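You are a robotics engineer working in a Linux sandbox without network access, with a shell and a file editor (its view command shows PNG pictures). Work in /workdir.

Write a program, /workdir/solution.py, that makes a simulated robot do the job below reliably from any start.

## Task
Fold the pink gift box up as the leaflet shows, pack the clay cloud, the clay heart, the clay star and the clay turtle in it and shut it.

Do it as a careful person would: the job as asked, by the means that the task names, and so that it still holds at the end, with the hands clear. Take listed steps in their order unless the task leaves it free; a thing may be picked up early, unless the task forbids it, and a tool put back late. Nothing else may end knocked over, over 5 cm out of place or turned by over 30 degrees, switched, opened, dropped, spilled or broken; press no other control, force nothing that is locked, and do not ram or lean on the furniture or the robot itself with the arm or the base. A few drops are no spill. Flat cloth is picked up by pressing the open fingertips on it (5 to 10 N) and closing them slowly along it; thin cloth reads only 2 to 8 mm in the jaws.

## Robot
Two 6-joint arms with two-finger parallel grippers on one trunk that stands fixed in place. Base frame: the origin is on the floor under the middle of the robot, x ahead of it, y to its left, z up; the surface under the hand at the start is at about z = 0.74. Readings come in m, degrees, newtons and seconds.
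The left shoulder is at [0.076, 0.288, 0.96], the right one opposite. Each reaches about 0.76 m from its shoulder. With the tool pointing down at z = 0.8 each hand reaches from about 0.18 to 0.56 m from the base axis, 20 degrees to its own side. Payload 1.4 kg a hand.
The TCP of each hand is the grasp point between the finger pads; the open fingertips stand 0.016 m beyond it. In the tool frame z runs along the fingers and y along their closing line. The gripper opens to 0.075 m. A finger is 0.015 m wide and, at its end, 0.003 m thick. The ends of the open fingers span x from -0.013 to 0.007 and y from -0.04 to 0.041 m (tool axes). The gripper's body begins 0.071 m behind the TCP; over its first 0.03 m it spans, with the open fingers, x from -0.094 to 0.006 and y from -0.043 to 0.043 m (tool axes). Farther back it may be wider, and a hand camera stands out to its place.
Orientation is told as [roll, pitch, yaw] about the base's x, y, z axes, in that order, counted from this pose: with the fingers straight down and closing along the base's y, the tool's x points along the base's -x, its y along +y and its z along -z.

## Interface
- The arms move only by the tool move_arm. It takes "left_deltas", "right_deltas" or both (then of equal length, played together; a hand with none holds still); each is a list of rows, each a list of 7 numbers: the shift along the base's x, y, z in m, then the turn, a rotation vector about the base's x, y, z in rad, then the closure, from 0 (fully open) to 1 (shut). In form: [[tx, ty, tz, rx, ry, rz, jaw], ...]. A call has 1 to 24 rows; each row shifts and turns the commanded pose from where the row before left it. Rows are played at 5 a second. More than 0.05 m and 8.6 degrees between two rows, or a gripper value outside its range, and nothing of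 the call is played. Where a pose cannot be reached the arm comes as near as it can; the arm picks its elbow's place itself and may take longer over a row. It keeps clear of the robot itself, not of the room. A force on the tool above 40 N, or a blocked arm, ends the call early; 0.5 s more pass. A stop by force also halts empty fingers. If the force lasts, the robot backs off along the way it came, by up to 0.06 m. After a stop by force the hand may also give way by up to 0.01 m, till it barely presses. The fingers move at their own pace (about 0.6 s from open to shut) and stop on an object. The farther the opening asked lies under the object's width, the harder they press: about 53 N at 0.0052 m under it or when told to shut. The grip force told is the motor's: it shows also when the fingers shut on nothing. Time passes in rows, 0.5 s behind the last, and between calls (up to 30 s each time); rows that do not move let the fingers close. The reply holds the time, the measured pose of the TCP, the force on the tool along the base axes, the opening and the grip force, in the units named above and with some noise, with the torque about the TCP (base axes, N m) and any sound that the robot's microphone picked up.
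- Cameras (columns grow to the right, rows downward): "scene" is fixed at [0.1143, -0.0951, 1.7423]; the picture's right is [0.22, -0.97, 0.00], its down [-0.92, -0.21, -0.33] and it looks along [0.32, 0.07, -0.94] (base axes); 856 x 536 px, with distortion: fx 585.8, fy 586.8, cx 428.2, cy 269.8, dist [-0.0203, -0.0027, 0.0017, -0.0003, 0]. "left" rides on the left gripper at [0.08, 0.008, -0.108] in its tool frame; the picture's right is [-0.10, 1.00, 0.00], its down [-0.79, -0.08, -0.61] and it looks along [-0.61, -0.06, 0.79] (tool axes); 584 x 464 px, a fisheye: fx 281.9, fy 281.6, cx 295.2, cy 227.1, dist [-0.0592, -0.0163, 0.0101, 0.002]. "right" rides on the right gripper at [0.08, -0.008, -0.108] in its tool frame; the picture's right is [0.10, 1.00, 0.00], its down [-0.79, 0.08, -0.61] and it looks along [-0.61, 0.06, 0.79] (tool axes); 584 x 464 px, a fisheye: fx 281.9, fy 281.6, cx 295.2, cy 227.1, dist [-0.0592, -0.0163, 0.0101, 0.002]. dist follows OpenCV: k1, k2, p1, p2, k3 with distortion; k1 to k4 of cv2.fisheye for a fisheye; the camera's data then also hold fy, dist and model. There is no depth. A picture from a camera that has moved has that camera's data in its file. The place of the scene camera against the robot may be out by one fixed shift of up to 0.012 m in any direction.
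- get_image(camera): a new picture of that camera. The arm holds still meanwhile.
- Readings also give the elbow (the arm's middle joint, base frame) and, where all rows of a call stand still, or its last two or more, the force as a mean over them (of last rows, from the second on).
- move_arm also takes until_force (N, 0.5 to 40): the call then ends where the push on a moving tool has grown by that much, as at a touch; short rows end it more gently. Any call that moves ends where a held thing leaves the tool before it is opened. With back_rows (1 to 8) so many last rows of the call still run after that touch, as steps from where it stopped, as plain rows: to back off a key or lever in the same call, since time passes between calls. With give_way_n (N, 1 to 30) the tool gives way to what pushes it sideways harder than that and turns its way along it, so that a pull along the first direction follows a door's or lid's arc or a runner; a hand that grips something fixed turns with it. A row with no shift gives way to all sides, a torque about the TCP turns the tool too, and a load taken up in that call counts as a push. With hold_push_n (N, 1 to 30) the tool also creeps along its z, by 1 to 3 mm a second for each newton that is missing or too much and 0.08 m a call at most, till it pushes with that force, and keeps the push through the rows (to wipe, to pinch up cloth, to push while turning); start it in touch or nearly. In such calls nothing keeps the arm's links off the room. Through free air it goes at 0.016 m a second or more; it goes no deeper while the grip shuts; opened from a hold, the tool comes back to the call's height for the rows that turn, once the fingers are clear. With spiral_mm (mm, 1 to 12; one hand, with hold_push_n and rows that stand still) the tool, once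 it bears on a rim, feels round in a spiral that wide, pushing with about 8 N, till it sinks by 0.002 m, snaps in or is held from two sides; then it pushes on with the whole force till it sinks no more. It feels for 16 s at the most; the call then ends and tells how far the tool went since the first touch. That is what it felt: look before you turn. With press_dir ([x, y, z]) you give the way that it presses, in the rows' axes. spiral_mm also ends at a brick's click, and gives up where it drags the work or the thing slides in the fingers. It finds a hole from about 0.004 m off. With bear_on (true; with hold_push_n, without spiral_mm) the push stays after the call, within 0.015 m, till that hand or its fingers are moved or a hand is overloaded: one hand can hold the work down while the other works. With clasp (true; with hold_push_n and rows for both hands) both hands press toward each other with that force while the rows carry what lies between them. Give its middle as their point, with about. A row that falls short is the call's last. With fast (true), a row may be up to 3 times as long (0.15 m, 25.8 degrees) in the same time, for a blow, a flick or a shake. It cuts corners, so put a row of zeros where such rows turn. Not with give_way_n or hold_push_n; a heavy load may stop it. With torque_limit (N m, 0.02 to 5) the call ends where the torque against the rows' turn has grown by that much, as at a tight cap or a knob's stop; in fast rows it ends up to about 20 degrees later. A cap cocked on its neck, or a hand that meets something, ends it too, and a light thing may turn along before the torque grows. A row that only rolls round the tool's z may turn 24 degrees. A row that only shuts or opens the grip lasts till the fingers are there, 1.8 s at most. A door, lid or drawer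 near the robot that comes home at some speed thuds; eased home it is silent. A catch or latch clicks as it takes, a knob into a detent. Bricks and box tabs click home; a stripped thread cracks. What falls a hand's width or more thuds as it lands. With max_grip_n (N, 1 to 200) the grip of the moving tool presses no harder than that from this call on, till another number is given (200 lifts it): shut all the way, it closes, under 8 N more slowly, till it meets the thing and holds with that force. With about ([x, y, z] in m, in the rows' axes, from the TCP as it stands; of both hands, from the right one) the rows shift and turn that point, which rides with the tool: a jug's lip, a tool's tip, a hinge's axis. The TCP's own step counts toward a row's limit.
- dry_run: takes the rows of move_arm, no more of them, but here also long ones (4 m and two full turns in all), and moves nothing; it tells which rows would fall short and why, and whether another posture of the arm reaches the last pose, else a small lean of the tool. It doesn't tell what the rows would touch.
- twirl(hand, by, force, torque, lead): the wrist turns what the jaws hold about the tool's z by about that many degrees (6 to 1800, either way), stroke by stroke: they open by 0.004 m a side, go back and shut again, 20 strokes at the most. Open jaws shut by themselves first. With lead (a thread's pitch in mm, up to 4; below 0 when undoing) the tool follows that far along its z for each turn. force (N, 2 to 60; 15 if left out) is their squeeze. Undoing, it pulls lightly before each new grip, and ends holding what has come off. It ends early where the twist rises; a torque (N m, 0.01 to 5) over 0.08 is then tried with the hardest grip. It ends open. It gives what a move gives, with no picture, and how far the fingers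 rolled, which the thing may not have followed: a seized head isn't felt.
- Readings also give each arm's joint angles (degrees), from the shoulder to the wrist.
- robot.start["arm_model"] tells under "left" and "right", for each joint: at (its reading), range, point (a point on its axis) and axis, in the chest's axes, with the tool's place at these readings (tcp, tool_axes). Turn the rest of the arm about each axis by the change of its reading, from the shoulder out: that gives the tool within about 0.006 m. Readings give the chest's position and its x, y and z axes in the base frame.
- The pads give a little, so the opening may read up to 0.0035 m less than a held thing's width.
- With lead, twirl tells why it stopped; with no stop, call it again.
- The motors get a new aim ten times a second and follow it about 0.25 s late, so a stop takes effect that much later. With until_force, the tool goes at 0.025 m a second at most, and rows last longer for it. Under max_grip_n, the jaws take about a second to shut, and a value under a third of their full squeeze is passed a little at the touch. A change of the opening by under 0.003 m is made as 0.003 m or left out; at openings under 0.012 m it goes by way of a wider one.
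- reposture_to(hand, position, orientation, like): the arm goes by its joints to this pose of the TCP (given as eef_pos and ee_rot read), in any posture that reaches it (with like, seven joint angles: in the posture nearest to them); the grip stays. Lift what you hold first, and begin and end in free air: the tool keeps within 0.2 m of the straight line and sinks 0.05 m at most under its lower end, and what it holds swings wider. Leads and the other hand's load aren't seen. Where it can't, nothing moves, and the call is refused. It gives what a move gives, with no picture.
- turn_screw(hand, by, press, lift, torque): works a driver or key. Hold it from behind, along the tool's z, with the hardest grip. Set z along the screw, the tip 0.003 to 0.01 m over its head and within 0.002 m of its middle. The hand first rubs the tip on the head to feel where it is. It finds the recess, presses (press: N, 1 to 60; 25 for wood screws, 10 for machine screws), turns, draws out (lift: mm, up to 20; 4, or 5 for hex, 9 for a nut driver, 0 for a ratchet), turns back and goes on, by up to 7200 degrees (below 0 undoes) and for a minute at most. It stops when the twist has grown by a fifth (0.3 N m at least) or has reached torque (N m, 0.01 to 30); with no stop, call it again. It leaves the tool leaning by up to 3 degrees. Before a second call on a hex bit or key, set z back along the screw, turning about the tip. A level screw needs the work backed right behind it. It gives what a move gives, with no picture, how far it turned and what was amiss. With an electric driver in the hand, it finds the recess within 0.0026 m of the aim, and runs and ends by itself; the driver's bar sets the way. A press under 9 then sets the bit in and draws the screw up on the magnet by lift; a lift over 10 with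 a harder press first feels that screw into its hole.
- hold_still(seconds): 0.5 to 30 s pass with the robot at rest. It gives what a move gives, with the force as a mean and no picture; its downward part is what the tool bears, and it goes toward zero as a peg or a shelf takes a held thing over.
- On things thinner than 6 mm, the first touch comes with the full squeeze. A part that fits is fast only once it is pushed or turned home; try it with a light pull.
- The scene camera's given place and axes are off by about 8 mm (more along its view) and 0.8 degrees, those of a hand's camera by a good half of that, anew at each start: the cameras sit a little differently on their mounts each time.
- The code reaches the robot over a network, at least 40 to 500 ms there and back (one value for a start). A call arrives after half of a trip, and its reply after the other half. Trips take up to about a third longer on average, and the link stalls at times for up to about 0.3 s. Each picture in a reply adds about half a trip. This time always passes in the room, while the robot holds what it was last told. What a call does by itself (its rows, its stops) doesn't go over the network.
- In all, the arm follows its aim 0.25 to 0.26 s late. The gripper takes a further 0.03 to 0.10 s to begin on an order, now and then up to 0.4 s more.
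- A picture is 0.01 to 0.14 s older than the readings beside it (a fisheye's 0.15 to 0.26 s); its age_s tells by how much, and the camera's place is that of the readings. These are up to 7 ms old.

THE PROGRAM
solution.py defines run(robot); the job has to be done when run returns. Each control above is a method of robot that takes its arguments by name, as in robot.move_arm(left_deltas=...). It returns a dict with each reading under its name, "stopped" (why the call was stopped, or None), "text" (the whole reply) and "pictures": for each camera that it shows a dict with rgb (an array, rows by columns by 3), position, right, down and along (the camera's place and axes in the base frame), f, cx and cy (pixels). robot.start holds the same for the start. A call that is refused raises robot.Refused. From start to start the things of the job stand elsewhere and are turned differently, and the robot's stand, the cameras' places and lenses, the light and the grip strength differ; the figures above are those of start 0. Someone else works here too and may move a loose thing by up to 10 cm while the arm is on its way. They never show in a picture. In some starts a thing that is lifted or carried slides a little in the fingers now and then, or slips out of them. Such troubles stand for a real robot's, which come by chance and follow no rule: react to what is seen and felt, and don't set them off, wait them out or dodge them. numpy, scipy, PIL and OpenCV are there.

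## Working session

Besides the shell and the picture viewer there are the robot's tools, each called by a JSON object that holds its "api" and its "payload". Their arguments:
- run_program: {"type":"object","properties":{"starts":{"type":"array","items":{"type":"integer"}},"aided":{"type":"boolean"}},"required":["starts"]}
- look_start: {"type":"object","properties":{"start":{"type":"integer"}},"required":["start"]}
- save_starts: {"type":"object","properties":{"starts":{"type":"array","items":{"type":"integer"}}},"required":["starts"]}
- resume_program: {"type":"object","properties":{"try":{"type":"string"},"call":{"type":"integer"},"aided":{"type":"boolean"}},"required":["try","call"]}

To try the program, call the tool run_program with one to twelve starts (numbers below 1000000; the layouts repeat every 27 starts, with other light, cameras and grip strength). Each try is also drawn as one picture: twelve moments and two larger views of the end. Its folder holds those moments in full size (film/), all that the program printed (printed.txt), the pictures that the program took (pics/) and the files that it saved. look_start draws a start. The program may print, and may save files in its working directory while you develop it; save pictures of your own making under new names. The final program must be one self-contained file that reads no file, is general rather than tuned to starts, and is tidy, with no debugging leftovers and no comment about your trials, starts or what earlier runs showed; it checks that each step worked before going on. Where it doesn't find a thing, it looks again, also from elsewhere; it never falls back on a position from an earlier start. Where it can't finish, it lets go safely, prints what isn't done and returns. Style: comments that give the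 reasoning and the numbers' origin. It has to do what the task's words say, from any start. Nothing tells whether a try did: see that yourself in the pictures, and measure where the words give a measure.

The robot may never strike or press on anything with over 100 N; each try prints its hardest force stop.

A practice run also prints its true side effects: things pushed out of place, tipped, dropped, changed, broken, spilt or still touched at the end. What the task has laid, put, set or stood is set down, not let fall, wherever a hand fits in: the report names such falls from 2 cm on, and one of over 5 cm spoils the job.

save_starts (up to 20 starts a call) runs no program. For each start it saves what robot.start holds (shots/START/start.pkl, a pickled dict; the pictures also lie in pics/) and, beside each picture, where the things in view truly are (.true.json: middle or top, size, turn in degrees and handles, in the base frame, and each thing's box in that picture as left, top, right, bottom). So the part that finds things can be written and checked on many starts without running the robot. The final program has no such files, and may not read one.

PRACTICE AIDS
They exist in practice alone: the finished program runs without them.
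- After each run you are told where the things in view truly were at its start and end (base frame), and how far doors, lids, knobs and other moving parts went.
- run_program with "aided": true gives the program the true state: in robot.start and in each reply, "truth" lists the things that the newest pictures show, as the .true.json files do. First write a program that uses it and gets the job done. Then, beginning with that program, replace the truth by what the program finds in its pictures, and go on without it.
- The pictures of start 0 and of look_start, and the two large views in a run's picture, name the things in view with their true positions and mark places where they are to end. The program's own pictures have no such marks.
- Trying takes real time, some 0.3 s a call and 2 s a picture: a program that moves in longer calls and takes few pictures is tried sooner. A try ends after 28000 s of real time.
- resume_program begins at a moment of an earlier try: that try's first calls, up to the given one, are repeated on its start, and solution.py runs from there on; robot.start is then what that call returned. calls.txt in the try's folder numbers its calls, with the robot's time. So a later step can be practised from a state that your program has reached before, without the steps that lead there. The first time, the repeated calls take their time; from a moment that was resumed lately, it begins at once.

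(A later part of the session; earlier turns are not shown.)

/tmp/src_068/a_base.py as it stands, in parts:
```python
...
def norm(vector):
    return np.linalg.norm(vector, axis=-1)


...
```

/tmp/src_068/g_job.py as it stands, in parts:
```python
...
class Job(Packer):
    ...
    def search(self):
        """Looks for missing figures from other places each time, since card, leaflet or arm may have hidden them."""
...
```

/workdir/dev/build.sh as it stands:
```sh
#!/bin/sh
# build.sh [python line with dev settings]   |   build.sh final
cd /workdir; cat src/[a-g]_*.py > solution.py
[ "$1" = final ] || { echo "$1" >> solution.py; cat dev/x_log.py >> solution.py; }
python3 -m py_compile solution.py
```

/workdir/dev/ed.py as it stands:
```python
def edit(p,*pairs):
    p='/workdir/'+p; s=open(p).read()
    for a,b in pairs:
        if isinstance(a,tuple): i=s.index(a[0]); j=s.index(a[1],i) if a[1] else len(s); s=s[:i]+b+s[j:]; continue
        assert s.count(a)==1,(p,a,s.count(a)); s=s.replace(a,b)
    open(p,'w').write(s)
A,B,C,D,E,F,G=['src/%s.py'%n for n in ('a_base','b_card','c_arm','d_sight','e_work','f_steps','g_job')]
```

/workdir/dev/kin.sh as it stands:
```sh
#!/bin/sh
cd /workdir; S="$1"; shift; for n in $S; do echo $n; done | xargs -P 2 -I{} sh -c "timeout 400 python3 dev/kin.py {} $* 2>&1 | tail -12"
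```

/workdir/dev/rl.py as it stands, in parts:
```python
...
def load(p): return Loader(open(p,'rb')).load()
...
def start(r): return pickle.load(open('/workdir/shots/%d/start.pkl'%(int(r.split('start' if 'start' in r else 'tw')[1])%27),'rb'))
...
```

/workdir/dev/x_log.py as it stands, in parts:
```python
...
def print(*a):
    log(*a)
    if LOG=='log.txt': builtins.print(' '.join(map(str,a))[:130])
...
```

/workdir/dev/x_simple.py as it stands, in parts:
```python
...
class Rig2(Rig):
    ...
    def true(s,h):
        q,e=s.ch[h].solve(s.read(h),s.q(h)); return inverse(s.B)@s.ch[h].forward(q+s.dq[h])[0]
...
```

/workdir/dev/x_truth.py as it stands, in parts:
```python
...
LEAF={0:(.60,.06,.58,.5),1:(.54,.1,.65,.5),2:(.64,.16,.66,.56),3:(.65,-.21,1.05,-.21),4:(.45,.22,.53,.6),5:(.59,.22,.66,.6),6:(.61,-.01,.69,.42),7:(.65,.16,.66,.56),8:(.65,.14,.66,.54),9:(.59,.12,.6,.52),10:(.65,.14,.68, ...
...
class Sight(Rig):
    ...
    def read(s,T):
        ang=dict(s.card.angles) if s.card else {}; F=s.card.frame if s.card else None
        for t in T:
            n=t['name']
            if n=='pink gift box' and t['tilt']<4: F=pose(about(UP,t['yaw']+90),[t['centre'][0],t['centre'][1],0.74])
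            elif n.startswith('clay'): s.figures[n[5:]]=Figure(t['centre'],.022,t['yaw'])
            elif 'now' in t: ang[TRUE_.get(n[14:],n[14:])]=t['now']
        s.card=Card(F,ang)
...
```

```bash
cd /workdir; wc -l runs/068_start96/calls.txt; grep -n "hold_still" runs/068_start96/calls.txt | cut -c1-120 | head -40; sed -n 1,5p runs/068_start96/calls.txt | cut -c1-300; ls runs/068_start96/pics | tr '\n' ' ' | sed 's/[0-9]*_[a-z]*.json//g'
```

```text
577 runs/068_start96/calls.txt
5:5 9.3 s hold_still
8:8 13.4 s hold_still
11:11 19.0 s hold_still
14:14 22.8 s hold_still
17:17 27.0 s hold_still
20:20 31.7 s hold_still
24:24 38.5 s hold_still
27:27 42.6 s hold_still
30:30 48.2 s hold_still
33:33 52.0 s hold_still
36:36 56.3 s hold_still
39:39 60.9 s hold_still
43:43 75.2 s hold_still
49:49 86.1 s hold_still
55:55 99.2 s hold_still
59:59 108.9 s hold_still
62:62 114.7 s hold_still
71:71 129.1 s hold_still
74:74 133.0 s hold_still
80:80 144.9 s hold_still
86:86 156.7 s hold_still
90:90 165.2 s hold_still
97:97 177.2 s hold_still
104:104 190.5 s hold_still
108:108 198.9 s hold_still
117:117 217.9 s hold_still
120:120 223.2 s hold_still
134:134 248.6 s hold_still
138:138 255.8 s hold_still
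142:142 265.3 s hold_still
150:150 278.4 s hold_still
157:157 291.7 s hold_still
161:161 301.3 s hold_still
167:167 312.1 s hold_still
173:173 325.2 s hold_still
178:178 337.9 s hold_still
181:181 342.6 s hold_still
197:197 386.4 s hold_still
208:208 422.7 s hold_still
214:214 436.4 s hold_still
1 2.7 s move_arm
2 5.2 s move_arm
3 5.4 s get_image
4 8.1 s move_arm
5 9.3 s hold_still
 000_left.png  000_right.png  000_scene.png  004_scene.png  007_left.png  011_left.png  015_left.png  018_left.png  022_left.png  026_left.png  031_right.png  035_right.png  039_right.png  042_right.png  046_right.png  050_right.png  055_left.png  071_left.png  077_right.png  081_right.png  092_right.png  095_right.png  110_right.png  115_left.png  131_left.png  136_right.png  146_right.png  150_right.png  162_scene.png  165_left.png  169_right.png  174_right.png  191_right.png  195_left.png  209_left.png  215_right.png  218_left.png  255_left.png  283_left.png  296_right.png  302_left.png  314_left.png  325_left.png  334_left.png  341_right.png  357_scene.png  360_left.png  364_right.png  371_left.png  379_right.png  396_scene.png  399_left.png  403_right.png  410_left.png  420_right.png  436_scene.png  439_left.png  443_right.png  450_left.png  461_left.png  468_right.png  485_scene.png  488_left.png  492_right.png  499_left.png  509_right.png  526_scene.png  529_left.png  533_right.png  540_left.png  547_right.png  565_scene.png  568_left.png  572_right.png  579_left.png  587_right.png  604_scene.png  607_left.png  611_right.png  615_left.png 
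```

```bash
cd /workdir; sed -n 290,345p runs/068_start96/calls.txt | tr '\n' ';'; cat dev/v8.py
```

```text
290 615.5 s move_arm;291 616.5 s move_arm;292 620.3 s move_arm;293 621.5 s hold_still;294 621.6 s get_image;295 623.5 s move_arm;296 626.2 s move_arm;297 630.1 s move_arm;298 632.5 s move_arm;299 633.3 s move_arm;300 634.2 s move_arm;301 635.9 s move_arm;302 637.4 s move_arm;303 638.3 s move_arm;304 639.3 s move_arm;305 640.1 s move_arm;306 641.8 s move_arm;307 643.3 s move_arm;308 646.8 s move_arm;309 650.0 s move_arm;310 650.1 s get_image;311 654.8 s move_arm;312 656.0 s hold_still;313 656.1 s get_image;314 659.2 s move_arm;315 662.0 s move_arm;316 663.1 s hold_still;317 663.3 s get_image;318 666.2 s move_arm;319 673.7 s dry_run;320 676.7 s dry_run;321 678.9 s dry_run;322 682.6 s move_arm;323 683.8 s hold_still;324 683.9 s get_image;325 685.6 s move_arm;326 688.5 s move_arm;327 690.4 s move_arm;328 691.2 s move_arm;329 694.7 s move_arm;330 695.9 s hold_still;331 696.0 s get_image;332 698.0 s move_arm;333 700.8 s move_arm;334 705.4 s move_arm;335 708.6 s move_arm;336 709.4 s move_arm;337 710.3 s move_arm;338 712.0 s move_arm;339 713.4 s move_arm;340 714.3 s move_arm;341 715.4 s move_arm;342 716.3 s move_arm;343 717.9 s move_arm;344 719.6 s move_arm;345 723.3 s move_arm;import sys,os; exec(open('/workdir/dev/rl.py').read())
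ims=[]
for a in sys.argv[2:]:
    f=glob.glob(f'/workdir/runs/{sys.argv[1]}/pics/{int(a):03d}_*.png')[0]; im=cv2.resize(cv2.imread(f),(584,464)); cv2.putText(im,os.path.basename(f),(4,18),0,.6,(0,255,255),2); ims.append(im)
sheet(ims,cols=min(3,len(ims)))
```

```bash
cd /workdir; cat dev/kin.py; grep -n "def find_leaflet" -A75 src/d_sight.py; cat runs/068_start84/printed.txt
```

```text
"""planner-only run: every move succeeds. kin.py LAYOUT... [stop=word] [v=1]"""
import os; os.environ['OMP_NUM_THREADS']='1'
exec(open('/workdir/dev/rl.py').read()); import json,traceback
exec(open('/workdir/dev/x_truth.py').read().split('\n')[5])
O=dict(a.split('=') for a in sys.argv[1:] if '=' in a); NS=[int(a) for a in sys.argv[1:] if '=' not in a]
def play(s,rows,options):
    s.rows+=len(next(iter(rows.values())))+4
    for a in rows:
        a.joints=a.goal.copy(); a.reading=a.chain.forward(a.joints)[0]
        a.opening=.041 if a.wanted_opening==.034 else a.wanted_opening or (.035 if 0<len(s.taken)<4 else .0087 if 'front' in [f.name for f in traceback.extract_stack()] else .0023)
    if 'lock' in [f.name for f in traceback.extract_stack()]: s.heard+='click'
Rig.play=play
def wait(s,t): s.rows+=t*5
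Rig.wait=wait
def look(s,arm,strict=True,**k): s.rows+=8; return list(s.figures)
Sight.look=look; Worker.robot_allows=lambda *a: True
def survey(s):
    T={t['name']:t for f in glob.glob(f'/workdir/shots/{N%27}/pics/*.true.json') for t in json.load(open(f))['things']}; b=T['pink gift box']
    rng=np.random.default_rng(N); j=(N>=27)*1.
    s.state[PLACE]=np.array([*b['centre'][:2],np.radians((b['yaw']+270)%360-180)])+j*rng.normal(size=3)*[.01,.01,.03]; s.card=s.card_of(s.state)
    for a in s.arms: a.offsets=j*rng.normal(size=6)*np.radians([1.5,.8,.8,3,2,3])
    for k in FIGURES:
        t=T['clay '+k]; g=np.stack(np.meshgrid(np.linspace(-1,1,21),np.linspace(-1,1,21),0),-1).reshape(-1,3); g=g[norm(g)<=1]*[.026 if k=='cloud' else .019,.017,0]
        s.figures[k]=Figure(np.array([*t['centre'][:2],.75]),g@about(UP,t['yaw']).T,.002)
    a,b=np.array(LEAF[N%27]).reshape(2,2); d=unit(b-a); A=np.array([[d[1],-d[0]],d]); s.leaflet=A,np.array([A@a-.025,A@b+[.15,.015]])
    s.missing=set(); s.bounds(np.array([[*a,0],[*b,0]]))
    if 'left' in O: s.left_end=float(O['left']); s.aside=min(.38,s.left_end+.09)
    if 'figs' in O:
        for k,p in zip(FIGURES,np.array(O['figs'].split(','),float).reshape(-1,2)): s.figures[k].place[:2]=p
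        s.left_lying=set(FIGURES)
Job.survey=survey
_choose=Worker.choose
def choose(s,*a,**k):
    p=_choose(s,*a,**k); s.last=p; return p
Worker.choose=choose
_drag=Packer.drag
def drag(s,n):
    a,t,p=s.plan_drag(n); pl=s.figures[n].place; OUT.append('<%s r%.2f l%.0f ro%.0f b%.0f>'%(n[0],norm((pl-a.chain.foot)[:2]),np.degrees(np.arccos(-t[2,2])),np.degrees(np.arcsin(t[2,1])),-1e3*(apply(t,TIP+[.006,0,0])-pl)@unit(p))); _drag(s,n)
Packer.drag=drag
_next=Job.next_step
def next_step(s):
    st=_next(s)
    if st and 'first' in st[0] and O.get('shove') and not hasattr(s,'shoved'):
        s.shoved=1; rng=np.random.default_rng(N+5)
        for _ in range(200):
            a=rng.uniform(0,6.3); d=[*rng.uniform(.05,.1)*np.array([np.cos(a),np.sin(a)]),rng.uniform(-.35,.35)]; x=s.state.copy(); x[PLACE]+=d
            if s.card_margin([s.shape()],s.card_of(x).frame[None])[0]>-.5: s.state=x; s.card=s.card_of(x); OUT.append('shove%s'%np.round(d,2)); break
    if O.get('f') and st and 'first' in st[0]: OUT.append(str([(k[0],*f.place[:2].round(2).tolist()) for k,f in s.figures.items()]))
    if s.name: OUT.append(s.name+(':%.2f'%s.last.score if s.last else '')+('@%.2f,%.2f,%.0f'%tuple(flat_place(s.card.frame)) if O.get('v') and s.last else ''))
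    s.last=None; s.name=st and ''.join(w[:2] for w in st[0].split() if w not in('the',))
    return None if st and O.get('stop','#') in st[0] else st
Job.next_step=next_step
def print_(*a): OUT.append('[%s]'%' '.join(map(str,a)).split(': ')[-1])
_wd=Job.withdraw
def withdraw(s):
    if O.get('why'):
        tb=sys.exc_info()[2]; fr=[f for f,_ in traceback.walk_tb(tb)]; _p(sys.exc_info()[1],[(f.f_code.co_name,f.f_lineno) for f in fr[1:]]); globals()['FR']={f.f_code.co_name:f.f_locals for f in fr}; exec(open(O['why']).read(),globals()); sys.exit()
    _wd(s)
Job.withdraw=withdraw
Job.look_round=lambda s: s.park(*s.arms)
_p=print
if 'diag' in O: exec(open('/workdir/dev/diag.py').read())
for N in NS:
    OUT=[]; t=time.time(); print=print_
    S=Job(types.SimpleNamespace(start=start('x_start%d'%N),Refused=KeyError)); S.rows=0; S.name=None
    if 'job' in O: r,n=O['job'].split(':'); R=S.robot; S=job(r,int(n)); S.robot=R; S.rows=0; S.name=None; S.fickle=0; OUT.append(''); exec(O.get('do','pass'))
    try: left=S.work()
    except Exception: left=traceback.format_exc()[-600:]
    print=_p; print(N,'LEFT '+left if left else 'ok','%.0fs robot %.0fs'%(time.time()-t,S.rows/5),' '.join(OUT[1:]),flush=True)
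441:    def find_leaflet(self, pictures):
442-        """Triangulates its print, and gives those points. It stands like a tent, 0.4 m wide; it counts as a block."""
443-        sift, features, points = cv2.SIFT_create(contrastThreshold=0.02), [], [np.zeros((0, 3))]
444-        for picture in pictures:
445-            mask = ~ndimage.binary_dilation(ndimage.binary_opening(picture.unknown, iterations=3), iterations=5)
446-            spots, marks = sift.detectAndCompute(cv2.cvtColor(picture.rgb, cv2.COLOR_RGB2GRAY), mask.astype("uint8"))
447-            if len(spots) > 10:
448-                camera = self.camera(picture)[0]
449-                features.append((camera[:3, 3], picture.rays([spot.pt for spot in spots]) @ camera[:3, :3].T, marks))
450-        for (a, rays, marks), (b, others, more) in itertools.combinations(features, 2):
451-            # Only rays that lie in one plane with both cameras can meet.
452-            unlike = cdist(marks, more) + 1e4 * (np.abs(unit(np.cross(b - a, rays)) @ others.T) > 0.02)
453-            first, second = np.sort(unlike, 1)[:, :2].T
454-            matched = (first < 0.7 * second) & (first < 230)
455-            rays, others = rays[matched], others[unlike.argmin(1)[matched]]
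456-            normals = np.cross(rays, others)
457-            far = dot(np.cross(b - a, others), normals) / (dot(normals, normals) + 1e-12)
458-            points.append((a + far[:, None] * rays)[(far > 0.1) & (norm(normals) > 0.15)])
459-        points = np.vstack(points)
460-        points = points[((points > [0.36, -0.8, TABLE + 0.02]) & (points < [1.15, 0.8, TABLE + 0.3])).all(1)]
461-        chance, best = np.random.default_rng(0), np.zeros((0, 3))
462-        for _ in range(400 * (len(points) > 20)):
463-            a, b, c = points[chance.choice(len(points), 3, replace=False)]
464-            normal = unit(np.cross(b - a, c - a) + 1e-12)
465-            near = points[(np.abs((points - a) @ normal) < 0.012) & (norm(points - a) < 0.45)]
466-            if abs(normal[2]) < 0.6 and len(near) > len(best):
467-                best = near
468-        best = best[(cdist(best, best) < 0.05).sum(1) > 3]
469-        if len(best) < 20:
470-            return best[:0]
471-        normal = np.linalg.svd(best - best.mean(0), full_matrices=False)[2][2]
472-        normal *= -np.sign(normal[2])  # the board leans back
473-        axes = np.array([unit(normal[:2]), unit(normal[1::-1] * [-1, 1])])
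474-        foot = (best.mean(0) @ normal - TABLE * normal[2]) / norm(normal[:2])
475-        along = best[:, :2] @ axes[1]
476-        offsets = along - along[:, None]
477-        fitting = (offsets >= 0) & (offsets < 0.43)
478-        printed = fitting[fitting.sum(1).argmax()]
479-        low, high = along[printed].min(), along[printed].max()
480-        rim = max(0.015, 0.4 - (high - low))
481-        self.leaflet = axes, np.array([[foot - 0.005, low - rim], [foot + 0.2, high + rim]])
482-        return best[printed]
483-
484-    def from_room(self, points):
485-        """How far these points are from the wall and from the leaflet, which is 0.29 m high at most and leans back."""
486-        back = 0.2 * (points[..., 2] - TABLE)
487-        if self.leaflet is None:
488-            beside = 0.52 + back - points[..., 0]  # till it is found, keep to the near half of the table
489-        else:
490-            axes, (low, high) = self.leaflet
491-            local = points[..., :2] @ axes.T - back[..., None] * [1, 0]
492-            beside = norm(np.maximum(np.maximum(low - local, local - high), 0))
493-        return np.min([np.maximum(beside, points[..., 2] - TABLE - 0.29),
494-                       points[..., 1] - self.room[0], self.room[1] - points[..., 1]], 0)
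Trouble in putting the turtle aside: stopped in row 3 (right hand): the held thing left the tool; the commanded pose is now the measured one
Trouble in putting the heart aside: no way to reach the heart
Trouble in putting the heart aside: no way to reach the heart
Trouble in putting the heart aside: no way to reach the heart
Trouble in putting the heart aside: no way to reach the heart
Trouble in putting the heart aside: no way to reach the heart
Trouble in putting the heart aside: no way to reach the heart
Trouble in putting the heart aside: no way to reach the heart
Not done: putting the heart aside, and what follows it.
```

```bash
cd /workdir; grep -E "survey|figs|STEP|Trouble" runs/067_start57/log.txt | cut -c1-220 | head -24; sed -n 6p dev/x_truth.py | cut -c1-600; python3 - <<'EOF'
import json,glob
for f in glob.glob('/workdir/shots/3/pics/*scene*.true.json'):
    for t in json.load(open(f))['things']:
        if 'centre' in t and ('clay' in t['name'] or 'leaf' in t['name'] or t['name']=='pink gift box'): print(t['name'],t['centre'],t.get('size'),t.get('yaw'))
EOF
ls runs/068_start84/pics | grep png | tr '\n' ' '
```

```text
STEP 0 t=0 finding the things
  figs heart [ 586 -271][-1 -1] star [ 261 -198][-1  4] turtle [219 -69][-1 -6] cloud [642 157][-2  2]
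  survey [ 0. -1.  0.] leaflet [ 0.58 -0.18  1.04 -0.21] left_end 0.16 [[-0.3, 0.0, 0.1, -0.0, 0.4, 0.0], [1.1, 0.1, -0.0, -0.2, 2.2, -2.5]]
STEP 41 t=64 putting the turtle aside
Trouble in putting the turtle aside: no way to reach the turtle
  figs heart [ 587 -268][0 2] star [ 261 -197][-1  5] turtle [220 -61][0 2] cloud [645 155][1 0]
STEP 52 t=87 putting the turtle aside
Trouble in putting the turtle aside: no way to reach the turtle
  figs heart [ 588 -268][1 2] star [ 261 -197][-1  5] turtle [220 -61][0 2] cloud [646 155][2 0]
STEP 63 t=104 putting the turtle aside
Trouble in putting the turtle aside: no way to reach the turtle
  figs heart [ 588 -268][1 2] star [ 262 -197][0 5] turtle [220 -61][0 2] cloud [646 156][2 1]
STEP 74 t=121 putting the turtle aside
Trouble in putting the turtle aside: no way to reach the turtle
  figs heart [ 588 -268][1 2] star [ 262 -197][0 5] turtle [220 -61][0 2] cloud [646 156][2 1]
STEP 85 t=138 putting the turtle aside
Trouble in putting the turtle aside: no way to reach the turtle
  figs heart [ 589 -268][2 2] star [ 262 -197][0 5] turtle [220 -61][0 2] cloud [646 156][2 1]
STEP 102 t=171 putting the turtle aside
Trouble in putting the turtle aside: no way to reach the turtle
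  figs heart [ 589 -268][2 2] star [ 262 -198][0 4] turtle [220 -62][0 1] cloud [646 156][2 1]
STEP 119 t=204 putting the turtle aside
Trouble in putting the turtle aside: no way to reach the turtle
  figs heart [ 588 -268][1 2] star [ 262 -198][0 4] turtle [220 -61][0 2] cloud [646 156][2 1]
LEAF={0:(.60,.06,.58,.5),1:(.54,.1,.65,.5),2:(.64,.16,.66,.56),3:(.65,-.21,1.05,-.21),4:(.45,.22,.53,.6),5:(.59,.22,.66,.6),6:(.61,-.01,.69,.42),7:(.65,.16,.66,.56),8:(.65,.14,.66,.54),9:(.59,.12,.6,.52),10:(.65,.14,.68,.54),11:(.55,.08,.58,.48),12:(.57,.09,.57,.49),13:(.53,.14,.6,.54),14:(.61,.04,.66,.44),15:(.65,.14,.65,.54),16:(.57,.16,.55,.56),17:(.59,.02,.58,.42),18:(.65,.08,.62,.48),19:(.57,.16,.54,.56),20:(.65,.14,.62,.54),21:(.55,.06,.58,.46),22:(.63,.02,.6,.42),23:(.59,.06,.56,.46),24:(.63,.06,.68,.46),25:(.61,.04,.58,.44),26:(.57,-.04,.52,.36)}
pink gift box [0.416, -0.057, 0.741] [0.153, 0.163, 0.003] 170.0
clay cloud [0.644, 0.155, 0.749] [0.053, 0.031, 0.018] 78.0
clay heart [0.587, -0.27, 0.749] [0.038, 0.038, 0.018] -73.0
clay star [0.262, -0.202, 0.749] [0.039, 0.038, 0.018] -92.0
clay turtle [0.22, -0.063, 0.749] [0.032, 0.038, 0.018] 86.0
000_left.png 000_right.png 000_scene.png 004_scene.png 007_left.png 011_left.png 015_left.png 018_left.png 022_left.png 026_left.png 031_right.png 035_right.png 039_right.png 042_right.png 046_right.png 050_right.png 055_right.png 064_right.png 067_right.png 084_scene.png 087_left.png 092_right.png 097_right.png 112_right.png 116_right.png 129_right.png 137_scene.png 140_left.png 145_right.png 149_scene.png 152_left.png 157_right.png 161_scene.png 164_left.png 168_right.png 173_scene.png 176_left.png 180_right.png 185_scene.png 188_left.png 192_right.png 197_scene.png 200_left.png 204_right.png 209_scene.png 212_left.png 216_right.png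 
```

View /workdir/runs/068_start84/pics/004_scene.png

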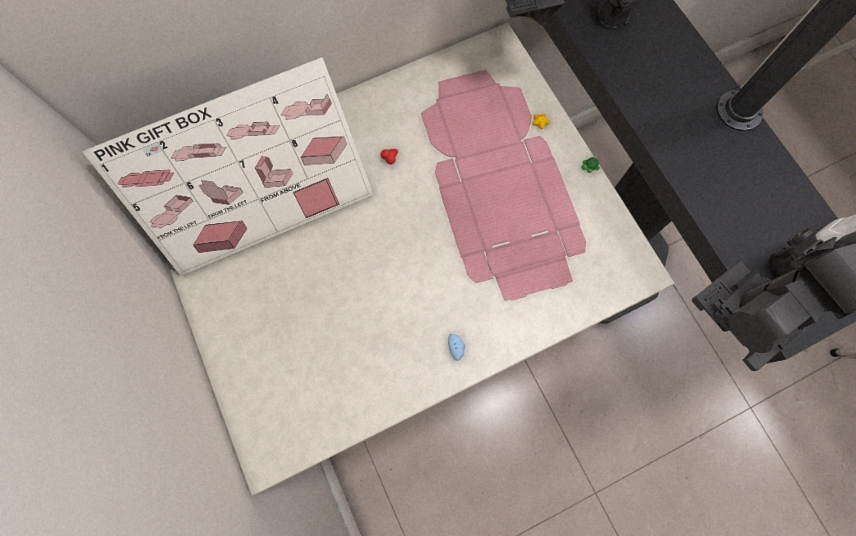

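```bash
cd /workdir; python3 - <<'EOF'
import glob,re,numpy as np
exec(open('/workdir/dev/x_truth.py').read().split('\n')[5])
seen=[]
for f in sorted(glob.glob('runs/06[3-7]_start*/log.txt')):
    m=re.search(r'survey.*leaflet \[([^\]]*)\]',open(f).read())
    if not m: continue
    N=int(re.search(r'start(\d+)',f).group(1)); e=np.array(m.group(1).split(),float).reshape(2,2); W=np.linalg.norm(e[1]-e[0]); a,b=np.array(LEAF[N%27]).reshape(2,2); d=(b-a)/np.linalg.norm(b-a)
    t=sorted((e-a)@d); rim=max(.015,W-.4)
    print(f.split('/')[1],N%27,'W %.2f rim %.3f'%(W,rim),'block near %.3f print near %.3f far %.3f'%(t[0],t[0]+rim,t[1]-rim),'Lw %.2f'%np.linalg.norm(b-a))
EOF
```

```text
063_start0 0 W 0.44 rim 0.040 block near -0.019 print near 0.021 far 0.381 Lw 0.44
063_start1 1 W 0.46 rim 0.055 block near -0.027 print near 0.028 far 0.370 Lw 0.41
063_start13 13 W 0.45 rim 0.054 block near -0.027 print near 0.027 far 0.373 Lw 0.41
063_start14 14 W 0.45 rim 0.049 block near 0.031 print near 0.080 far 0.430 Lw 0.40
063_start16 16 W 0.45 rim 0.050 block near -0.071 print near -0.021 far 0.329 Lw 0.40
063_start19 19 W 0.45 rim 0.054 block near -0.031 print near 0.023 far 0.369 Lw 0.40
063_start2 2 W 0.46 rim 0.060 block near -0.133 print near -0.073 far 0.266 Lw 0.40
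063_start20 20 W 0.46 rim 0.063 block near -0.008 print near 0.055 far 0.392 Lw 0.40
063_start4 4 W 0.51 rim 0.110 block near -0.084 print near 0.025 far 0.314 Lw 0.39
063_start5 5 W 0.45 rim 0.054 block near -0.033 print near 0.021 far 0.366 Lw 0.39
063_start8 8 W 0.46 rim 0.060 block near -0.030 print near 0.030 far 0.369 Lw 0.40
063_start9 9 W 0.45 rim 0.050 block near 0.000 print near 0.050 far 0.399 Lw 0.40
065_start10 10 W 0.46 rim 0.060 block near -0.055 print near 0.005 far 0.344 Lw 0.40
065_start12 12 W 0.46 rim 0.063 block near -0.050 print near 0.013 far 0.347 Lw 0.40
065_start14 14 W 0.45 rim 0.051 block near 0.030 print near 0.081 far 0.428 Lw 0.40
065_start15 15 W 0.46 rim 0.060 block near -0.030 print near 0.030 far 0.370 Lw 0.40
065_start17 17 W 0.45 rim 0.050 block near -0.020 print near 0.030 far 0.380 Lw 0.40
065_start18 18 W 0.46 rim 0.060 block near -0.055 print near 0.006 far 0.343 Lw 0.40
065_start21 21 W 0.46 rim 0.057 block near -0.023 print near 0.034 far 0.375 Lw 0.40
065_start24 24 W 0.45 rim 0.053 block near -0.005 print near 0.048 far 0.395 Lw 0.40
065_start25 25 W 0.46 rim 0.060 block near 0.064 print near 0.124 far 0.462 Lw 0.40
065_start6 6 W 0.46 rim 0.057 block near -0.002 print near 0.055 far 0.398 Lw 0.44
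065_start7 7 W 0.45 rim 0.051 block near -0.061 print near -0.010 far 0.338 Lw 0.40
065_start8 8 W 0.46 rim 0.060 block near -0.030 print near 0.030 far 0.370 Lw 0.40
066_start27 0 W 0.45 rim 0.050 block near -0.029 print near 0.021 far 0.371 Lw 0.44
066_start28 1 W 0.46 rim 0.059 block near -0.030 print near 0.029 far 0.369 Lw 0.41
066_start29 2 W 0.45 rim 0.050 block near -0.123 print near -0.073 far 0.276 Lw 0.40
066_start31 4 W 0.44 rim 0.037 block near -0.169 print near -0.132 far 0.230 Lw 0.39
066_start33 6 W 0.46 rim 0.057 block near -0.002 print near 0.055 far 0.398 Lw 0.44
066_start34 7 W 0.45 rim 0.051 block near -0.062 print near -0.011 far 0.338 Lw 0.40
066_start37 10 W 0.46 rim 0.060 block near -0.055 print near 0.005 far 0.344 Lw 0.40
066_start41 14 W 0.46 rim 0.059 block near 0.031 print near 0.090 far 0.430 Lw 0.40
066_start42 15 W 0.45 rim 0.050 block near -0.030 print near 0.020 far 0.370 Lw 0.40
066_start48 21 W 0.43 rim 0.028 block near -0.023 print near 0.005 far 0.374 Lw 0.40
066_start51 24 W 0.45 rim 0.053 block near -0.004 print near 0.049 far 0.396 Lw 0.40
066_start52 25 W 0.46 rim 0.060 block near 0.064 print near 0.124 far 0.462 Lw 0.40
067_start57 3 W 0.46 rim 0.061 block near -0.070 print near -0.009 far 0.329 Lw 0.40
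067_start58 4 W 0.48 rim 0.075 block near -0.084 print near -0.009 far 0.315 Lw 0.39
067_start59 5 W 0.46 rim 0.062 block near -0.045 print near 0.017 far 0.353 Lw 0.39
067_start63 9 W 0.46 rim 0.060 block near 0.000 print near 0.060 far 0.399 Lw 0.40
067_start65 11 W 0.45 rim 0.052 block near -0.010 print near 0.042 far 0.390 Lw 0.40
067_start67 13 W 0.47 rim 0.065 block near -0.027 print near 0.039 far 0.373 Lw 0.41
067_start70 16 W 0.46 rim 0.060 block near -0.071 print near -0.011 far 0.328 Lw 0.40
067_start73 19 W 0.46 rim 0.055 block near -0.021 print near 0.035 far 0.378 Lw 0.40
067_start74 20 W 0.46 rim 0.062 block near -0.018 print near 0.044 far 0.382 Lw 0.40
067_start76 22 W 0.45 rim 0.052 block near -0.021 print near 0.031 far 0.379 Lw 0.40
067_start77 23 W 0.46 rim 0.062 block near 0.021 print near 0.082 far 0.421 Lw 0.40
067_start80 26 W 0.46 rim 0.055 block near 0.038 print near 0.094 far 0.438 Lw 0.40
```

```bash
cd /workdir; cat > /tmp/e1.py <<'EOF'
exec(open('/workdir/dev/ed.py').read())
edit(D,("""        self.leaflet = axes, np.array([[foot - 0.005, low - rim], [foot + 0.2, high + rim]])
""","""        # What the print lacks of that width may be at either end, but not where a figure stands beside it.
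        depths, beside = axes @ np.reshape([figure.place[:2] for figure in self.figures.values()], (-1, 2)).T
        beside = beside[depths > foot - 0.04]
        first = min(low, max([low - rim, *beside[beside < low] + 0.055]))
        last = max(high, min([high + rim, *beside[beside > high] - 0.055]))
        self.leaflet = axes, np.array([[foot - 0.005, first], [foot + 0.2, last]])
"""))
EOF
python3 /tmp/e1.py; cat dev/rl.py | head -60; dev/kin.sh "3 17 15 30" v=1
```

```text
# helpers for real-run logs
import pickle,sys,time,types,glob
for f in sorted(glob.glob('/workdir/src/[a-g]_*.py')): exec(compile(open(f).read(),f,'exec'))
np.set_printoptions(suppress=True,linewidth=200,precision=2)
class Loader(pickle.Unpickler):
    def persistent_load(s,n): return globals()[n]
def load(p): return Loader(open(p,'rb')).load()
def rundir(r): return r if r.startswith('/') else '/workdir/runs/'+r
def logs(r):
    L=load(rundir(r)+'/log.pkl'); F=sorted(glob.glob(rundir(r)+'/pics/*.png'),key=lambda p:int(p.split('/')[-1].split('_')[0]))
    for e,f in zip(L['looks'][::-1],F[::-1]): e['file']=f
    return L
def start(r): return pickle.load(open('/workdir/shots/%d/start.pkl'%(int(r.split('start' if 'start' in r else 'tw')[1])%27),'rb'))
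def job(r,n=None):
    ns=sorted(int(p.split('job')[-1][:-4]) for p in glob.glob(rundir(r)+'/job*.pkl')); n=max(k for k in ns if n is None or k<=n)
    return load(rundir(r)+'/job%d.pkl'%n)
def pic(S,r,e):
    for a in S.arms: a.joints,a.goal,a.offsets,mount,a.opening,a.wanted_opening=e['arms'][a.name]
    p=dict(e['pic'])
    if 'rgb' not in p: p['rgb']=cv2.imread(e['file'])[...,::-1].copy()
    P=Picture(p,{'left':S.left,'right':S.right}.get(e['cam']),np.vstack([a.balls() for a in S.arms if a.name!=e['cam']])); P.entry=e; return P
def draw(S,p,state=None,tag=''):
    state=S.state if state is None else state
    im=p.rgb[...,::-1].copy(); e=Edges(S.card_of(state),S.camera(p,state)[0],p)
    if len(e.panels):
        m=e.find(np.full(len(e.panels),2.5))
        for c,f,x in zip(e.centres,e.free,m): cv2.circle(im,tuple((c*16).astype(int)),18,((0,200,0) if f else (255,128,0)) if abs(x)<2.5 else (0,0,255),-1,cv2.LINE_AA,4)
    im=cv2.resize(im,(584,464)); cv2.putText(im,'%d %s'%(p.entry['n'],tag),(4,18),0,.6,(0,255,255),2); return im
def sheet(ims,path='/workdir/pics/a.jpg',cols=3,scale=1):
    ims=ims+[0*ims[0]]*(-len(ims)%cols); im=np.vstack([np.hstack(ims[i:i+cols]) for i in range(0,len(ims),cols)]); cv2.imwrite(path,cv2.resize(im,None,fx=scale,fy=scale,interpolation=cv2.INTER_AREA))
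def show(r,ns,scale=.8,cols=3):
    L=logs(r); ims=[]
    for e in L['looks']:
        if e['n'] in ns:
            S=job(r,max(e['n'],60)) if not r.startswith('/') else Job(types.SimpleNamespace(start=start(r))); p=pic(S,r,e)
            for a in S.arms: a.mount=e['arms'][a.name][3]
            ims.append(draw(S,p,e.get('post',S.state)))
    sheet(ims,scale=scale,cols=cols)
def moves(r,a,b,hand):
    for m in logs(r)['moves']:
        if a<=m['n']<=b:
            R=m['r']; T,F,pt,op,off=m['aim'][hand]; q=np.radians(R[hand+'_joint angles'] if hand+'_joint angles' in R else R[hand+'_joints'])[Chain.REAL]
            ch=Chain(start(r)['arm_model'][hand],np.array(start(r)['chest position'])); tool=pose(Rotation.from_euler('xyz',R[hand+'_ee_rot'],degrees=True).as_matrix()@TOOL_DOWN,R[hand+'_eef_pos']); tool=ch.forward(ch.solve(tool)[0]+off)[0]
            print(m['n'],'/'.join(m['by'][-2:]),'tip',((apply(tool,TIP)-[0,0,TABLE])*1e3).round(),'off',((apply(tool,TIP)-apply(T,TIP))*1e3).round(),'z',tool[:3,2],'q',np.degrees(q).round(),'F',F.round(),R[hand+'_contact_force'],'op %.1f'%(R[hand+'_opening']*1e3),'g',R[hand+'_gripper_force'])
def fingers(r,a,b,hand,truth=True):
    """both fingertips in the box's true axes (mm)"""
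    L=logs(r); ch=Chain(start(r)['arm_model'][hand],np.array(start(r)['chest position']))
    for m in L['moves']:
        if a<=m['n']<=b:
            R=m['r']; T,F,pt,op,off=m['aim'][hand]; tool=pose(Rotation.from_euler('xyz',R[hand+'_ee_rot'],degrees=True).as_matrix()@TOOL_DOWN,R[hand+'_eef_pos']); tool=ch.forward(ch.solve(tool)[0]+off)[0]
            e=([e for e in L['looks'] if 'place' in e['truth']][:1]+[e for e in L['looks'] if e['n']<=m['n'] and 'place' in e['truth']])[-1]; B=inverse(place_at(*e['truth']['place']) if truth else m['card'][0]); o=R[hand+'_opening']
            f=lambda t,o: sorted([tuple((apply(B@t,TIP+[0,s*o/2,0])*1e3).round().astype(int).tolist()) for s in (1,-1)])
            print(m['n'],m['by'][-1],*f(tool,o),'aim',*f(T,op),'F',(B[:3,:3]@F).round(1),(-B[:3,:3]@R[hand+'_contact_force']).round(1),'op %.1f'%(o*1e3),'g',R[hand+'_gripper_force'])
17 ok 77s robot 1098s puclas puheas pustas pustas putuas putuas rafisi:0.31@0.37,-0.01,-36 rarisi:0.92@0.43,-0.13,-16 fo4ea:0.59@0.43,-0.11,-36 fo3ea:0.62@0.37,-0.01,-126 fo2ea:-0.08@0.45,-0.05,154 fo1ea:0.16@0.35,-0.05,74 rafr:0.36@0.47,-0.09,104 rofrov:0.44@0.39,-0.07,84 raba:0.74@0.39,-0.15,84 belewi:0.36@0.47,-0.15,-146 beriwi:0.46@0.53,-0.15,154 befl:0.81@0.45,-0.09,84 pahe:0.88@0.41,-0.05,84 patu pacl past shli:0.71@0.39,-0.05,84
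3 ok 89s robot 1243s <t r0.29 l40 ro29 b22> putuas pustas <h r0.53 l52 ro-0 b8> puheas puheas rafisi:0.70@0.42,-0.04,0 rafisi:0.93@0.42,-0.06,10 ralesi:0.84@0.38,0.02,-10 fo4ea:0.61@0.44,0.08,-110 fo3ea:0.46@0.44,-0.10,150 fo2ea:0.38@0.36,-0.04,50 fo1ea:0.49@0.38,0.02,-20 rafr:0.47@0.36,-0.12,-60 rofrov:0.78@0.40,-0.10,-70 raba:0.63@0.40,-0.12,30 belewi:0.28@0.44,0.08,-120 beriwi:0.33@0.50,-0.10,140 befl:0.77@0.52,-0.08,100 past:0.87@0.50,-0.14,110 pahe:0.77@0.38,-0.08,50 patu <c r0.60 l36 ro-0 b22> pacl shli:0.29@0.38,0.00,40
30 ok 81s robot 1223s <t r0.29 l44 ro17 b22> putuas pustas <h r0.53 l52 ro-0 b8> puheas puheas rafisi:0.70@0.41,-0.03,-2 rafisi:0.92@0.41,-0.07,8 ralesi:0.58@0.37,0.01,-12 fo4ea:0.56@0.39,0.01,-122 fo3ea:0.50@0.41,-0.11,138 fo2ea:0.36@0.39,-0.13,38 fo1ea:0.47@0.31,-0.13,-42 rafr:0.45@0.33,-0.11,-62 rofrov:0.76@0.39,-0.09,-72 raba:0.63@0.39,-0.13,28 belewi:0.26@0.43,0.09,-122 beriwi:0.34@0.51,-0.09,148 befl:0.81@0.53,-0.05,98 past:0.85@0.51,-0.13,118 pahe:0.77@0.45,-0.01,178 patu <c r0.60 l36 ro-0 b22> pacl shli:0.58@0.41,0.01,98
15 ok 100s robot 1084s puheas putuas putuas <s r0.68 l56 ro39 b22> pustas pustas rafisi:0.94@0.41,-0.08,10 ralesi:0.85@0.39,-0.02,-20 fo4ea:0.57@0.39,0.02,-120 fo3ea:0.52@0.45,0.02,160 fo2ea:0.39@0.35,-0.04,50 fo1ea:0.26@0.35,-0.02,-20 rafr:0.52@0.41,-0.08,-50 rofrov:0.80@0.43,-0.08,-60 raba:0.78@0.45,-0.06,-60 belewi:0.62@0.43,-0.02,-130 beriwi:0.42@0.51,-0.02,150 befl:0.85@0.53,-0.04,90 pacl:0.83@0.45,0.00,130 pahe patu past shli:0.66@0.41,0.02,100
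```

```bash
cd /workdir; dev/build.sh "PEEK=False; STOP=lambda s,r,name: len(TROUBLES)>=9 or r.clock>2300"; rm -rf /tmp/src_069; cp -r src /tmp/src_069
```

```text
(no output)
```

{"api": "run_program", "payload": {"starts": [84,96,98,99,102,105,106,111,123,85,86,90], "aided": true}}

```text
start 84: the program ran to its end; ended at 721 s after 333 calls; force stops 0; side effects: none; picture: runs/069_start84/film.png
truly, at the start (base frame, m): pink gift box middle [0.416, -0.057, 0.741], turned 170.0 degrees; clay cloud middle [0.644, 0.155, 0.749], turned 78.0 degrees; pink gift box inside top [0.416, -0.059, 0.743], turned 170.0 degrees; clay heart middle [0.587, -0.27, 0.749], turned -73.0 degrees; clay star middle [0.262, -0.202, 0.749], turned -92.0 degrees; clay turtle middle [0.22, -0.063, 0.749], turned 86.0 degrees; pink gift box right front ear middle [0.334, 0.066, 0.741], turned to -0.0 degrees (shut 90.0, open 0.0); pink gift box right side middle [0.316, -0.04, 0.741], turned to -0.0 degrees (shut 90.0, open 0.0); pink gift box front wall middle [0.435, 0.048, 0.741], turned to -0.0 degrees (shut 90.0, open 0.0); pink gift box wall top middle [0.44, 0.077, 0.741], turned to -0.0 degrees (shut 90.0, open 0.0); pink gift box right back ear middle [0.298, -0.145, 0.741], turned to 0.0 degrees (shut 90.0, open 0.0); pink gift box inner wall middle [0.445, 0.105, 0.741], turned to 0.0 degrees (shut 90.0, open 0.0); pink gift box right lid wing middle [0.29, -0.251, 0.741], turned to 0.0 degrees (shut 90.0, open 0.0); pink gift box back wall middle [0.398, -0.163, 0.741], turned to -0.0 degrees (shut 90.0, open 0.0); pink gift box lid middle [0.381, -0.264, 0.741], turned to 0.0 degrees (shut 90.0, open 0.0); pink gift box left front ear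 middle [0.535, 0.031, 0.741], turned to -0.0 degrees (shut 90.0, open 0.0)
truly, at the end (base frame, m): pink gift box middle [0.415, -0.056, 0.742], turned -165.0 degrees; clay cloud middle [0.644, 0.155, 0.749], turned 78.0 degrees; pink gift box inside top [0.415, -0.058, 0.743], turned -165.0 degrees; clay heart middle [0.34, 0.186, 0.749], turned -125.0 degrees; clay star middle [0.264, 0.186, 0.749], turned 59.0 degrees; clay turtle middle [0.233, -0.337, 0.749], turned -42.0 degrees; pink gift box right lid wing middle [0.38, -0.285, 0.742], turned to 0.0 degrees (shut 90.0, open 0.0); pink gift box right back ear middle [0.343, -0.185, 0.742], turned to 0.0 degrees (shut 90.0, open 0.0); pink gift box lid middle [0.468, -0.258, 0.742], turned to -0.0 degrees (shut 90.0, open 0.0); pink gift box right side middle [0.316, -0.082, 0.742], turned to 0.2 degrees (shut 90.0, open 0.0); pink gift box inner wall middle [0.373, 0.103, 0.742], turned to 0.0 degrees (shut 90.0, open 0.0); pink gift box back wall middle [0.442, -0.16, 0.742], turned to 0.0 degrees (shut 90.0, open 0.0); pink gift box lid flap middle [0.493, -0.352, 0.741], turned to 0.0 degrees (shut 90.0, open 0.0); pink gift box wall top middle [0.38, 0.076, 0.742], turned to 0.0 degrees (shut 90.0, open 0.0); pink gift box right front ear middle [0.289, 0.022, 0.742], turned to -0.0 degrees (shut 90.0, open 0.0); pink gift box front wall middle [0.387, 0.048, 0.742], turned to 0.0 degrees (shut 90.0, open 0.0)
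truly, parts that move: pink gift box right front ear turns from 90 (shut) to 0 (open) degrees: -0 at the start, -0 to -0 on the way, -0 at the end; pink gift box right side turns from 90 (shut) to 0 (open) degrees: -0 at the start, -0 to 0.2 on the way, 0.2 at the end; pink gift box front wall turns from 90 (shut) to 0 (open) degrees: -0 at the start, -0 to -0 on the way, 0 at the end; pink gift box wall top turns from 90 (shut) to 0 (open) degrees: -0 at the start, -0 to -0 on the way, 0 at the end; pink gift box right back ear turns from 90 (shut) to 0 (open) degrees: 0 at the start, 0 to 0 on the way, 0 at the end; pink gift box inner wall turns from 90 (shut) to 0 (open) degrees: 0 at the start, 0 to 0 on the way, 0 at the end; pink gift box right lid wing turns from 90 (shut) to 0 (open) degrees: 0 at the start, 0 to 0 on the way, 0 at the end; pink gift box back wall turns from 90 (shut) to 0 (open) degrees: -0 at the start, -0 to -0 on the way, 0 at the end
Trouble in putting the turtle aside: stopped in row 3 (right hand): the held thing left the tool; the commanded pose is now the me
Trouble in raising the first side: the card does not look as it should
Trouble in raising the first side: the card does not look as it should
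Trouble in raising the first side: the card does not look as it should
Trouble in raising the first side: the card does not look as it should
Trouble in raising the first side: the card does not look as it should
Trouble in raising the first side: the card does not look as it should
Trouble in raising the first side: the card does not look as it should
Not done: raising the first side, and what follows it.

start 96: the program ran to its end; ended at 1809 s after 847 calls; force stops 0; side effects: none; picture: runs/069_start96/film.png
truly, at the start (base frame, m): pink gift box middle [0.391, -0.077, 0.741], turned -80.0 degrees; clay cloud middle [0.441, 0.287, 0.749], turned 59.0 degrees; pink gift box inside top [0.393, -0.077, 0.743], turned -80.0 degrees; clay heart middle [0.538, 0.203, 0.749], turned -160.0 degrees; clay star middle [0.724, -0.168, 0.749], turned -41.0 degrees; clay turtle middle [0.531, -0.236, 0.749], turned -69.0 degrees; pink gift box left side middle [0.373, 0.024, 0.741], turned to -0.0 degrees (shut 90.0, open 0.0); pink gift box left front ear middle [0.268, 0.005, 0.741], turned to -0.0 degrees (shut 90.0, open 0.0); pink gift box front wall middle [0.286, -0.096, 0.741], turned to -0.0 degrees (shut 90.0, open 0.0); pink gift box right front ear middle [0.304, -0.196, 0.741], turned to -0.0 degrees (shut 90.0, open 0.0); pink gift box wall top middle [0.257, -0.101, 0.741], turned to -0.0 degrees (shut 90.0, open 0.0); pink gift box inner wall middle [0.229, -0.106, 0.741], turned to 0.0 degrees (shut 90.0, open 0.0); pink gift box left back ear middle [0.478, 0.042, 0.741], turned to 0.0 degrees (shut 90.0, open 0.0); pink gift box right side middle [0.409, -0.177, 0.741], turned to -0.0 degrees (shut 90.0, open 0.0);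 pink gift box back wall middle [0.497, -0.058, 0.741], turned to -0.0 degrees (shut 90.0, open 0.0); pink gift box right back ear middle [0.514, -0.158, 0.741], turned to 0.0 degrees (shut 90.0, open 0.0)
truly, at the end (base frame, m): pink gift box inside top [0.413, 0.073, 0.743], turned 19.0 degrees; pink gift box back wall middle [0.386, 0.149, 0.767], turned to 89.5 degrees (shut 90.0, open 0.0); pink gift box lid middle [0.411, 0.077, 0.789], turned to 92.9 degrees (shut 90.0, open 0.0); pink gift box left lid wing middle [0.345, 0.051, 0.769], turned to 91.9 degrees (shut 90.0, open 0.0); pink gift box left side middle [0.341, 0.047, 0.767], turned to 89.5 degrees (shut 90.0, open 0.0); pink gift box right side middle [0.486, 0.097, 0.767], turned to 89.5 degrees (shut 90.0, open 0.0); pink gift box wall top middle [0.439, -0.003, 0.793], turned to 85.7 degrees (shut 90.0, open 0.0); pink gift box lid flap middle [0.436, 0.005, 0.765], turned to 87.2 degrees (shut 90.0, open 0.0); pink gift box inner wall middle [0.438, 0.001, 0.768], turned to 93.4 degrees (shut 90.0, open 0.0); pink gift box front wall middle [0.44, -0.006, 0.767], turned to 89.5 degrees (shut 90.0, open 0.0)
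truly, parts that move: pink gift box left side turns from 90 (shut) to 0 (open) degrees: -0 at the start, -0 to 141.1 on the way, 89.5 at the end; pink gift box left front ear turns from 90 (shut) to 0 (open) degrees: -0 at the start, -13.6 to 141.6 on the way, 89.6 at the end; pink gift box front wall turns from 90 (shut) to 0 (open) degrees: -0 at the start, -20.5 to 94 on the way, 89.5 at the end; pink gift box right front ear turns from 90 (shut) to 0 (open) degrees: -0 at the start, -17.8 to 141.7 on the way, 89.6 at the end; pink gift box wall top turns from 90 (shut) to 0 (open) degrees: -0 at the start, -0 to 97.7 on the way, 85.7 at the end; pink gift box inner wall turns from 90 (shut) to 0 (open) degrees: 0 at the start, 0 to 110.6 on the way, 93.4 at the end; pink gift box left back ear turns from 90 (shut) to 0 (open) degrees: 0 at the start, -13.5 to 151.7 on the way, 89.6 at the end; pink gift box right side turns from 90 (shut) to 0 (open) degrees: -0 at the start, -1.9 to 144.4 on the way, 89.5 at the end
Trouble in putting the star aside: stopped in row 3 (left hand): the held thing left the tool; the commanded pose is now the measu
Trouble in folding 2 ears: stopped in row 8 (right hand): the held thing left the tool; the commanded pose is now the measured one
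Trouble in folding 2 ears: stopped in row 10 (right hand): the held thing left the tool; the commanded pose is now the measured on
Trouble in folding 2 ears: stopped in row 5 (right hand): the held thing left the tool; the commanded pose is now the measured one
Trouble in folding 2 ears: stopped in row 20 (right hand): the held thing left the tool; the commanded pose is now the measured on
Trouble in packing the star: stopped in row 3 (left hand): the held thing left the tool; the commanded pose is now the measured on
The box is folded, packed and shut.

start 98: the program ran to its end; ended at 1507 s after 713 calls; force stops 0; side effects: none; picture: runs/069_start98/film.png
truly, at the start (base frame, m): pink gift box middle [0.313, -0.11, 0.741], turned -106.0 degrees; clay cloud middle [0.481, 0.097, 0.749], turned -7.0 degrees; pink gift box inside top [0.315, -0.11, 0.743], turned -106.0 degrees; clay heart middle [0.399, 0.048, 0.749], turned -7.0 degrees; clay star middle [0.595, -0.299, 0.749], turned 74.0 degrees; clay turtle middle [0.248, -0.301, 0.749], turned -80.0 degrees; pink gift box right back ear middle [0.388, -0.237, 0.741], turned to 0.0 degrees (shut 90.0, open 0.0); pink gift box right side middle [0.285, -0.208, 0.741], turned to -0.0 degrees (shut 90.0, open 0.0); pink gift box left front ear middle [0.238, 0.018, 0.741], turned to -0.0 degrees (shut 90.0, open 0.0); pink gift box left side middle [0.341, -0.012, 0.741], turned to -0.0 degrees (shut 90.0, open 0.0); pink gift box right lid wing middle [0.492, -0.257, 0.741], turned to 0.0 degrees (shut 90.0, open 0.0); pink gift box back wall middle [0.416, -0.139, 0.741], turned to -0.0 degrees (shut 90.0, open 0.0); pink gift box front wall middle [0.21, -0.08, 0.741],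 turned to -0.0 degrees (shut 90.0, open 0.0); pink gift box wall top middle [0.182, -0.072, 0.741], turned to -0.0 degrees (shut 90.0, open 0.0); pink gift box inner wall middle [0.155, -0.064, 0.741], turned to 0.0 degrees (shut 90.0, open 0.0); pink gift box right front ear middle [0.182, -0.178, 0.741], turned to -0.0 degrees (shut 90.0, open 0.0)
truly, at the end (base frame, m): pink gift box wall top middle [0.378, -0.149, 0.793], turned to 87.9 degrees (shut 90.0, open 0.0); pink gift box front wall middle [0.377, -0.153, 0.767], turned to 89.4 degrees (shut 90.0, open 0.0); pink gift box inner wall middle [0.378, -0.146, 0.768], turned to 91.3 degrees (shut 90.0, open 0.0); pink gift box lid flap middle [0.379, -0.141, 0.771], turned to 87.2 degrees (shut 90.0, open 0.0); pink gift box left side middle [0.313, -0.061, 0.767], turned to 90.1 degrees (shut 90.0, open 0.0); pink gift box left lid wing middle [0.319, -0.058, 0.773], turned to 92.7 degrees (shut 90.0, open 0.0); pink gift box lid middle [0.39, -0.065, 0.792], turned to 92.5 degrees (shut 90.0, open 0.0); pink gift box left back ear middle [0.353, 0.013, 0.767], turned to 89.5 degrees (shut 90.0, open 0.0); pink gift box right side middle [0.465, -0.083, 0.767], turned to 89.5 degrees (shut 90.0, open 0.0); pink gift box back wall middle [0.401, 0.01, 0.767], turned to 87.5 degrees (shut 90.0, open 0.0)
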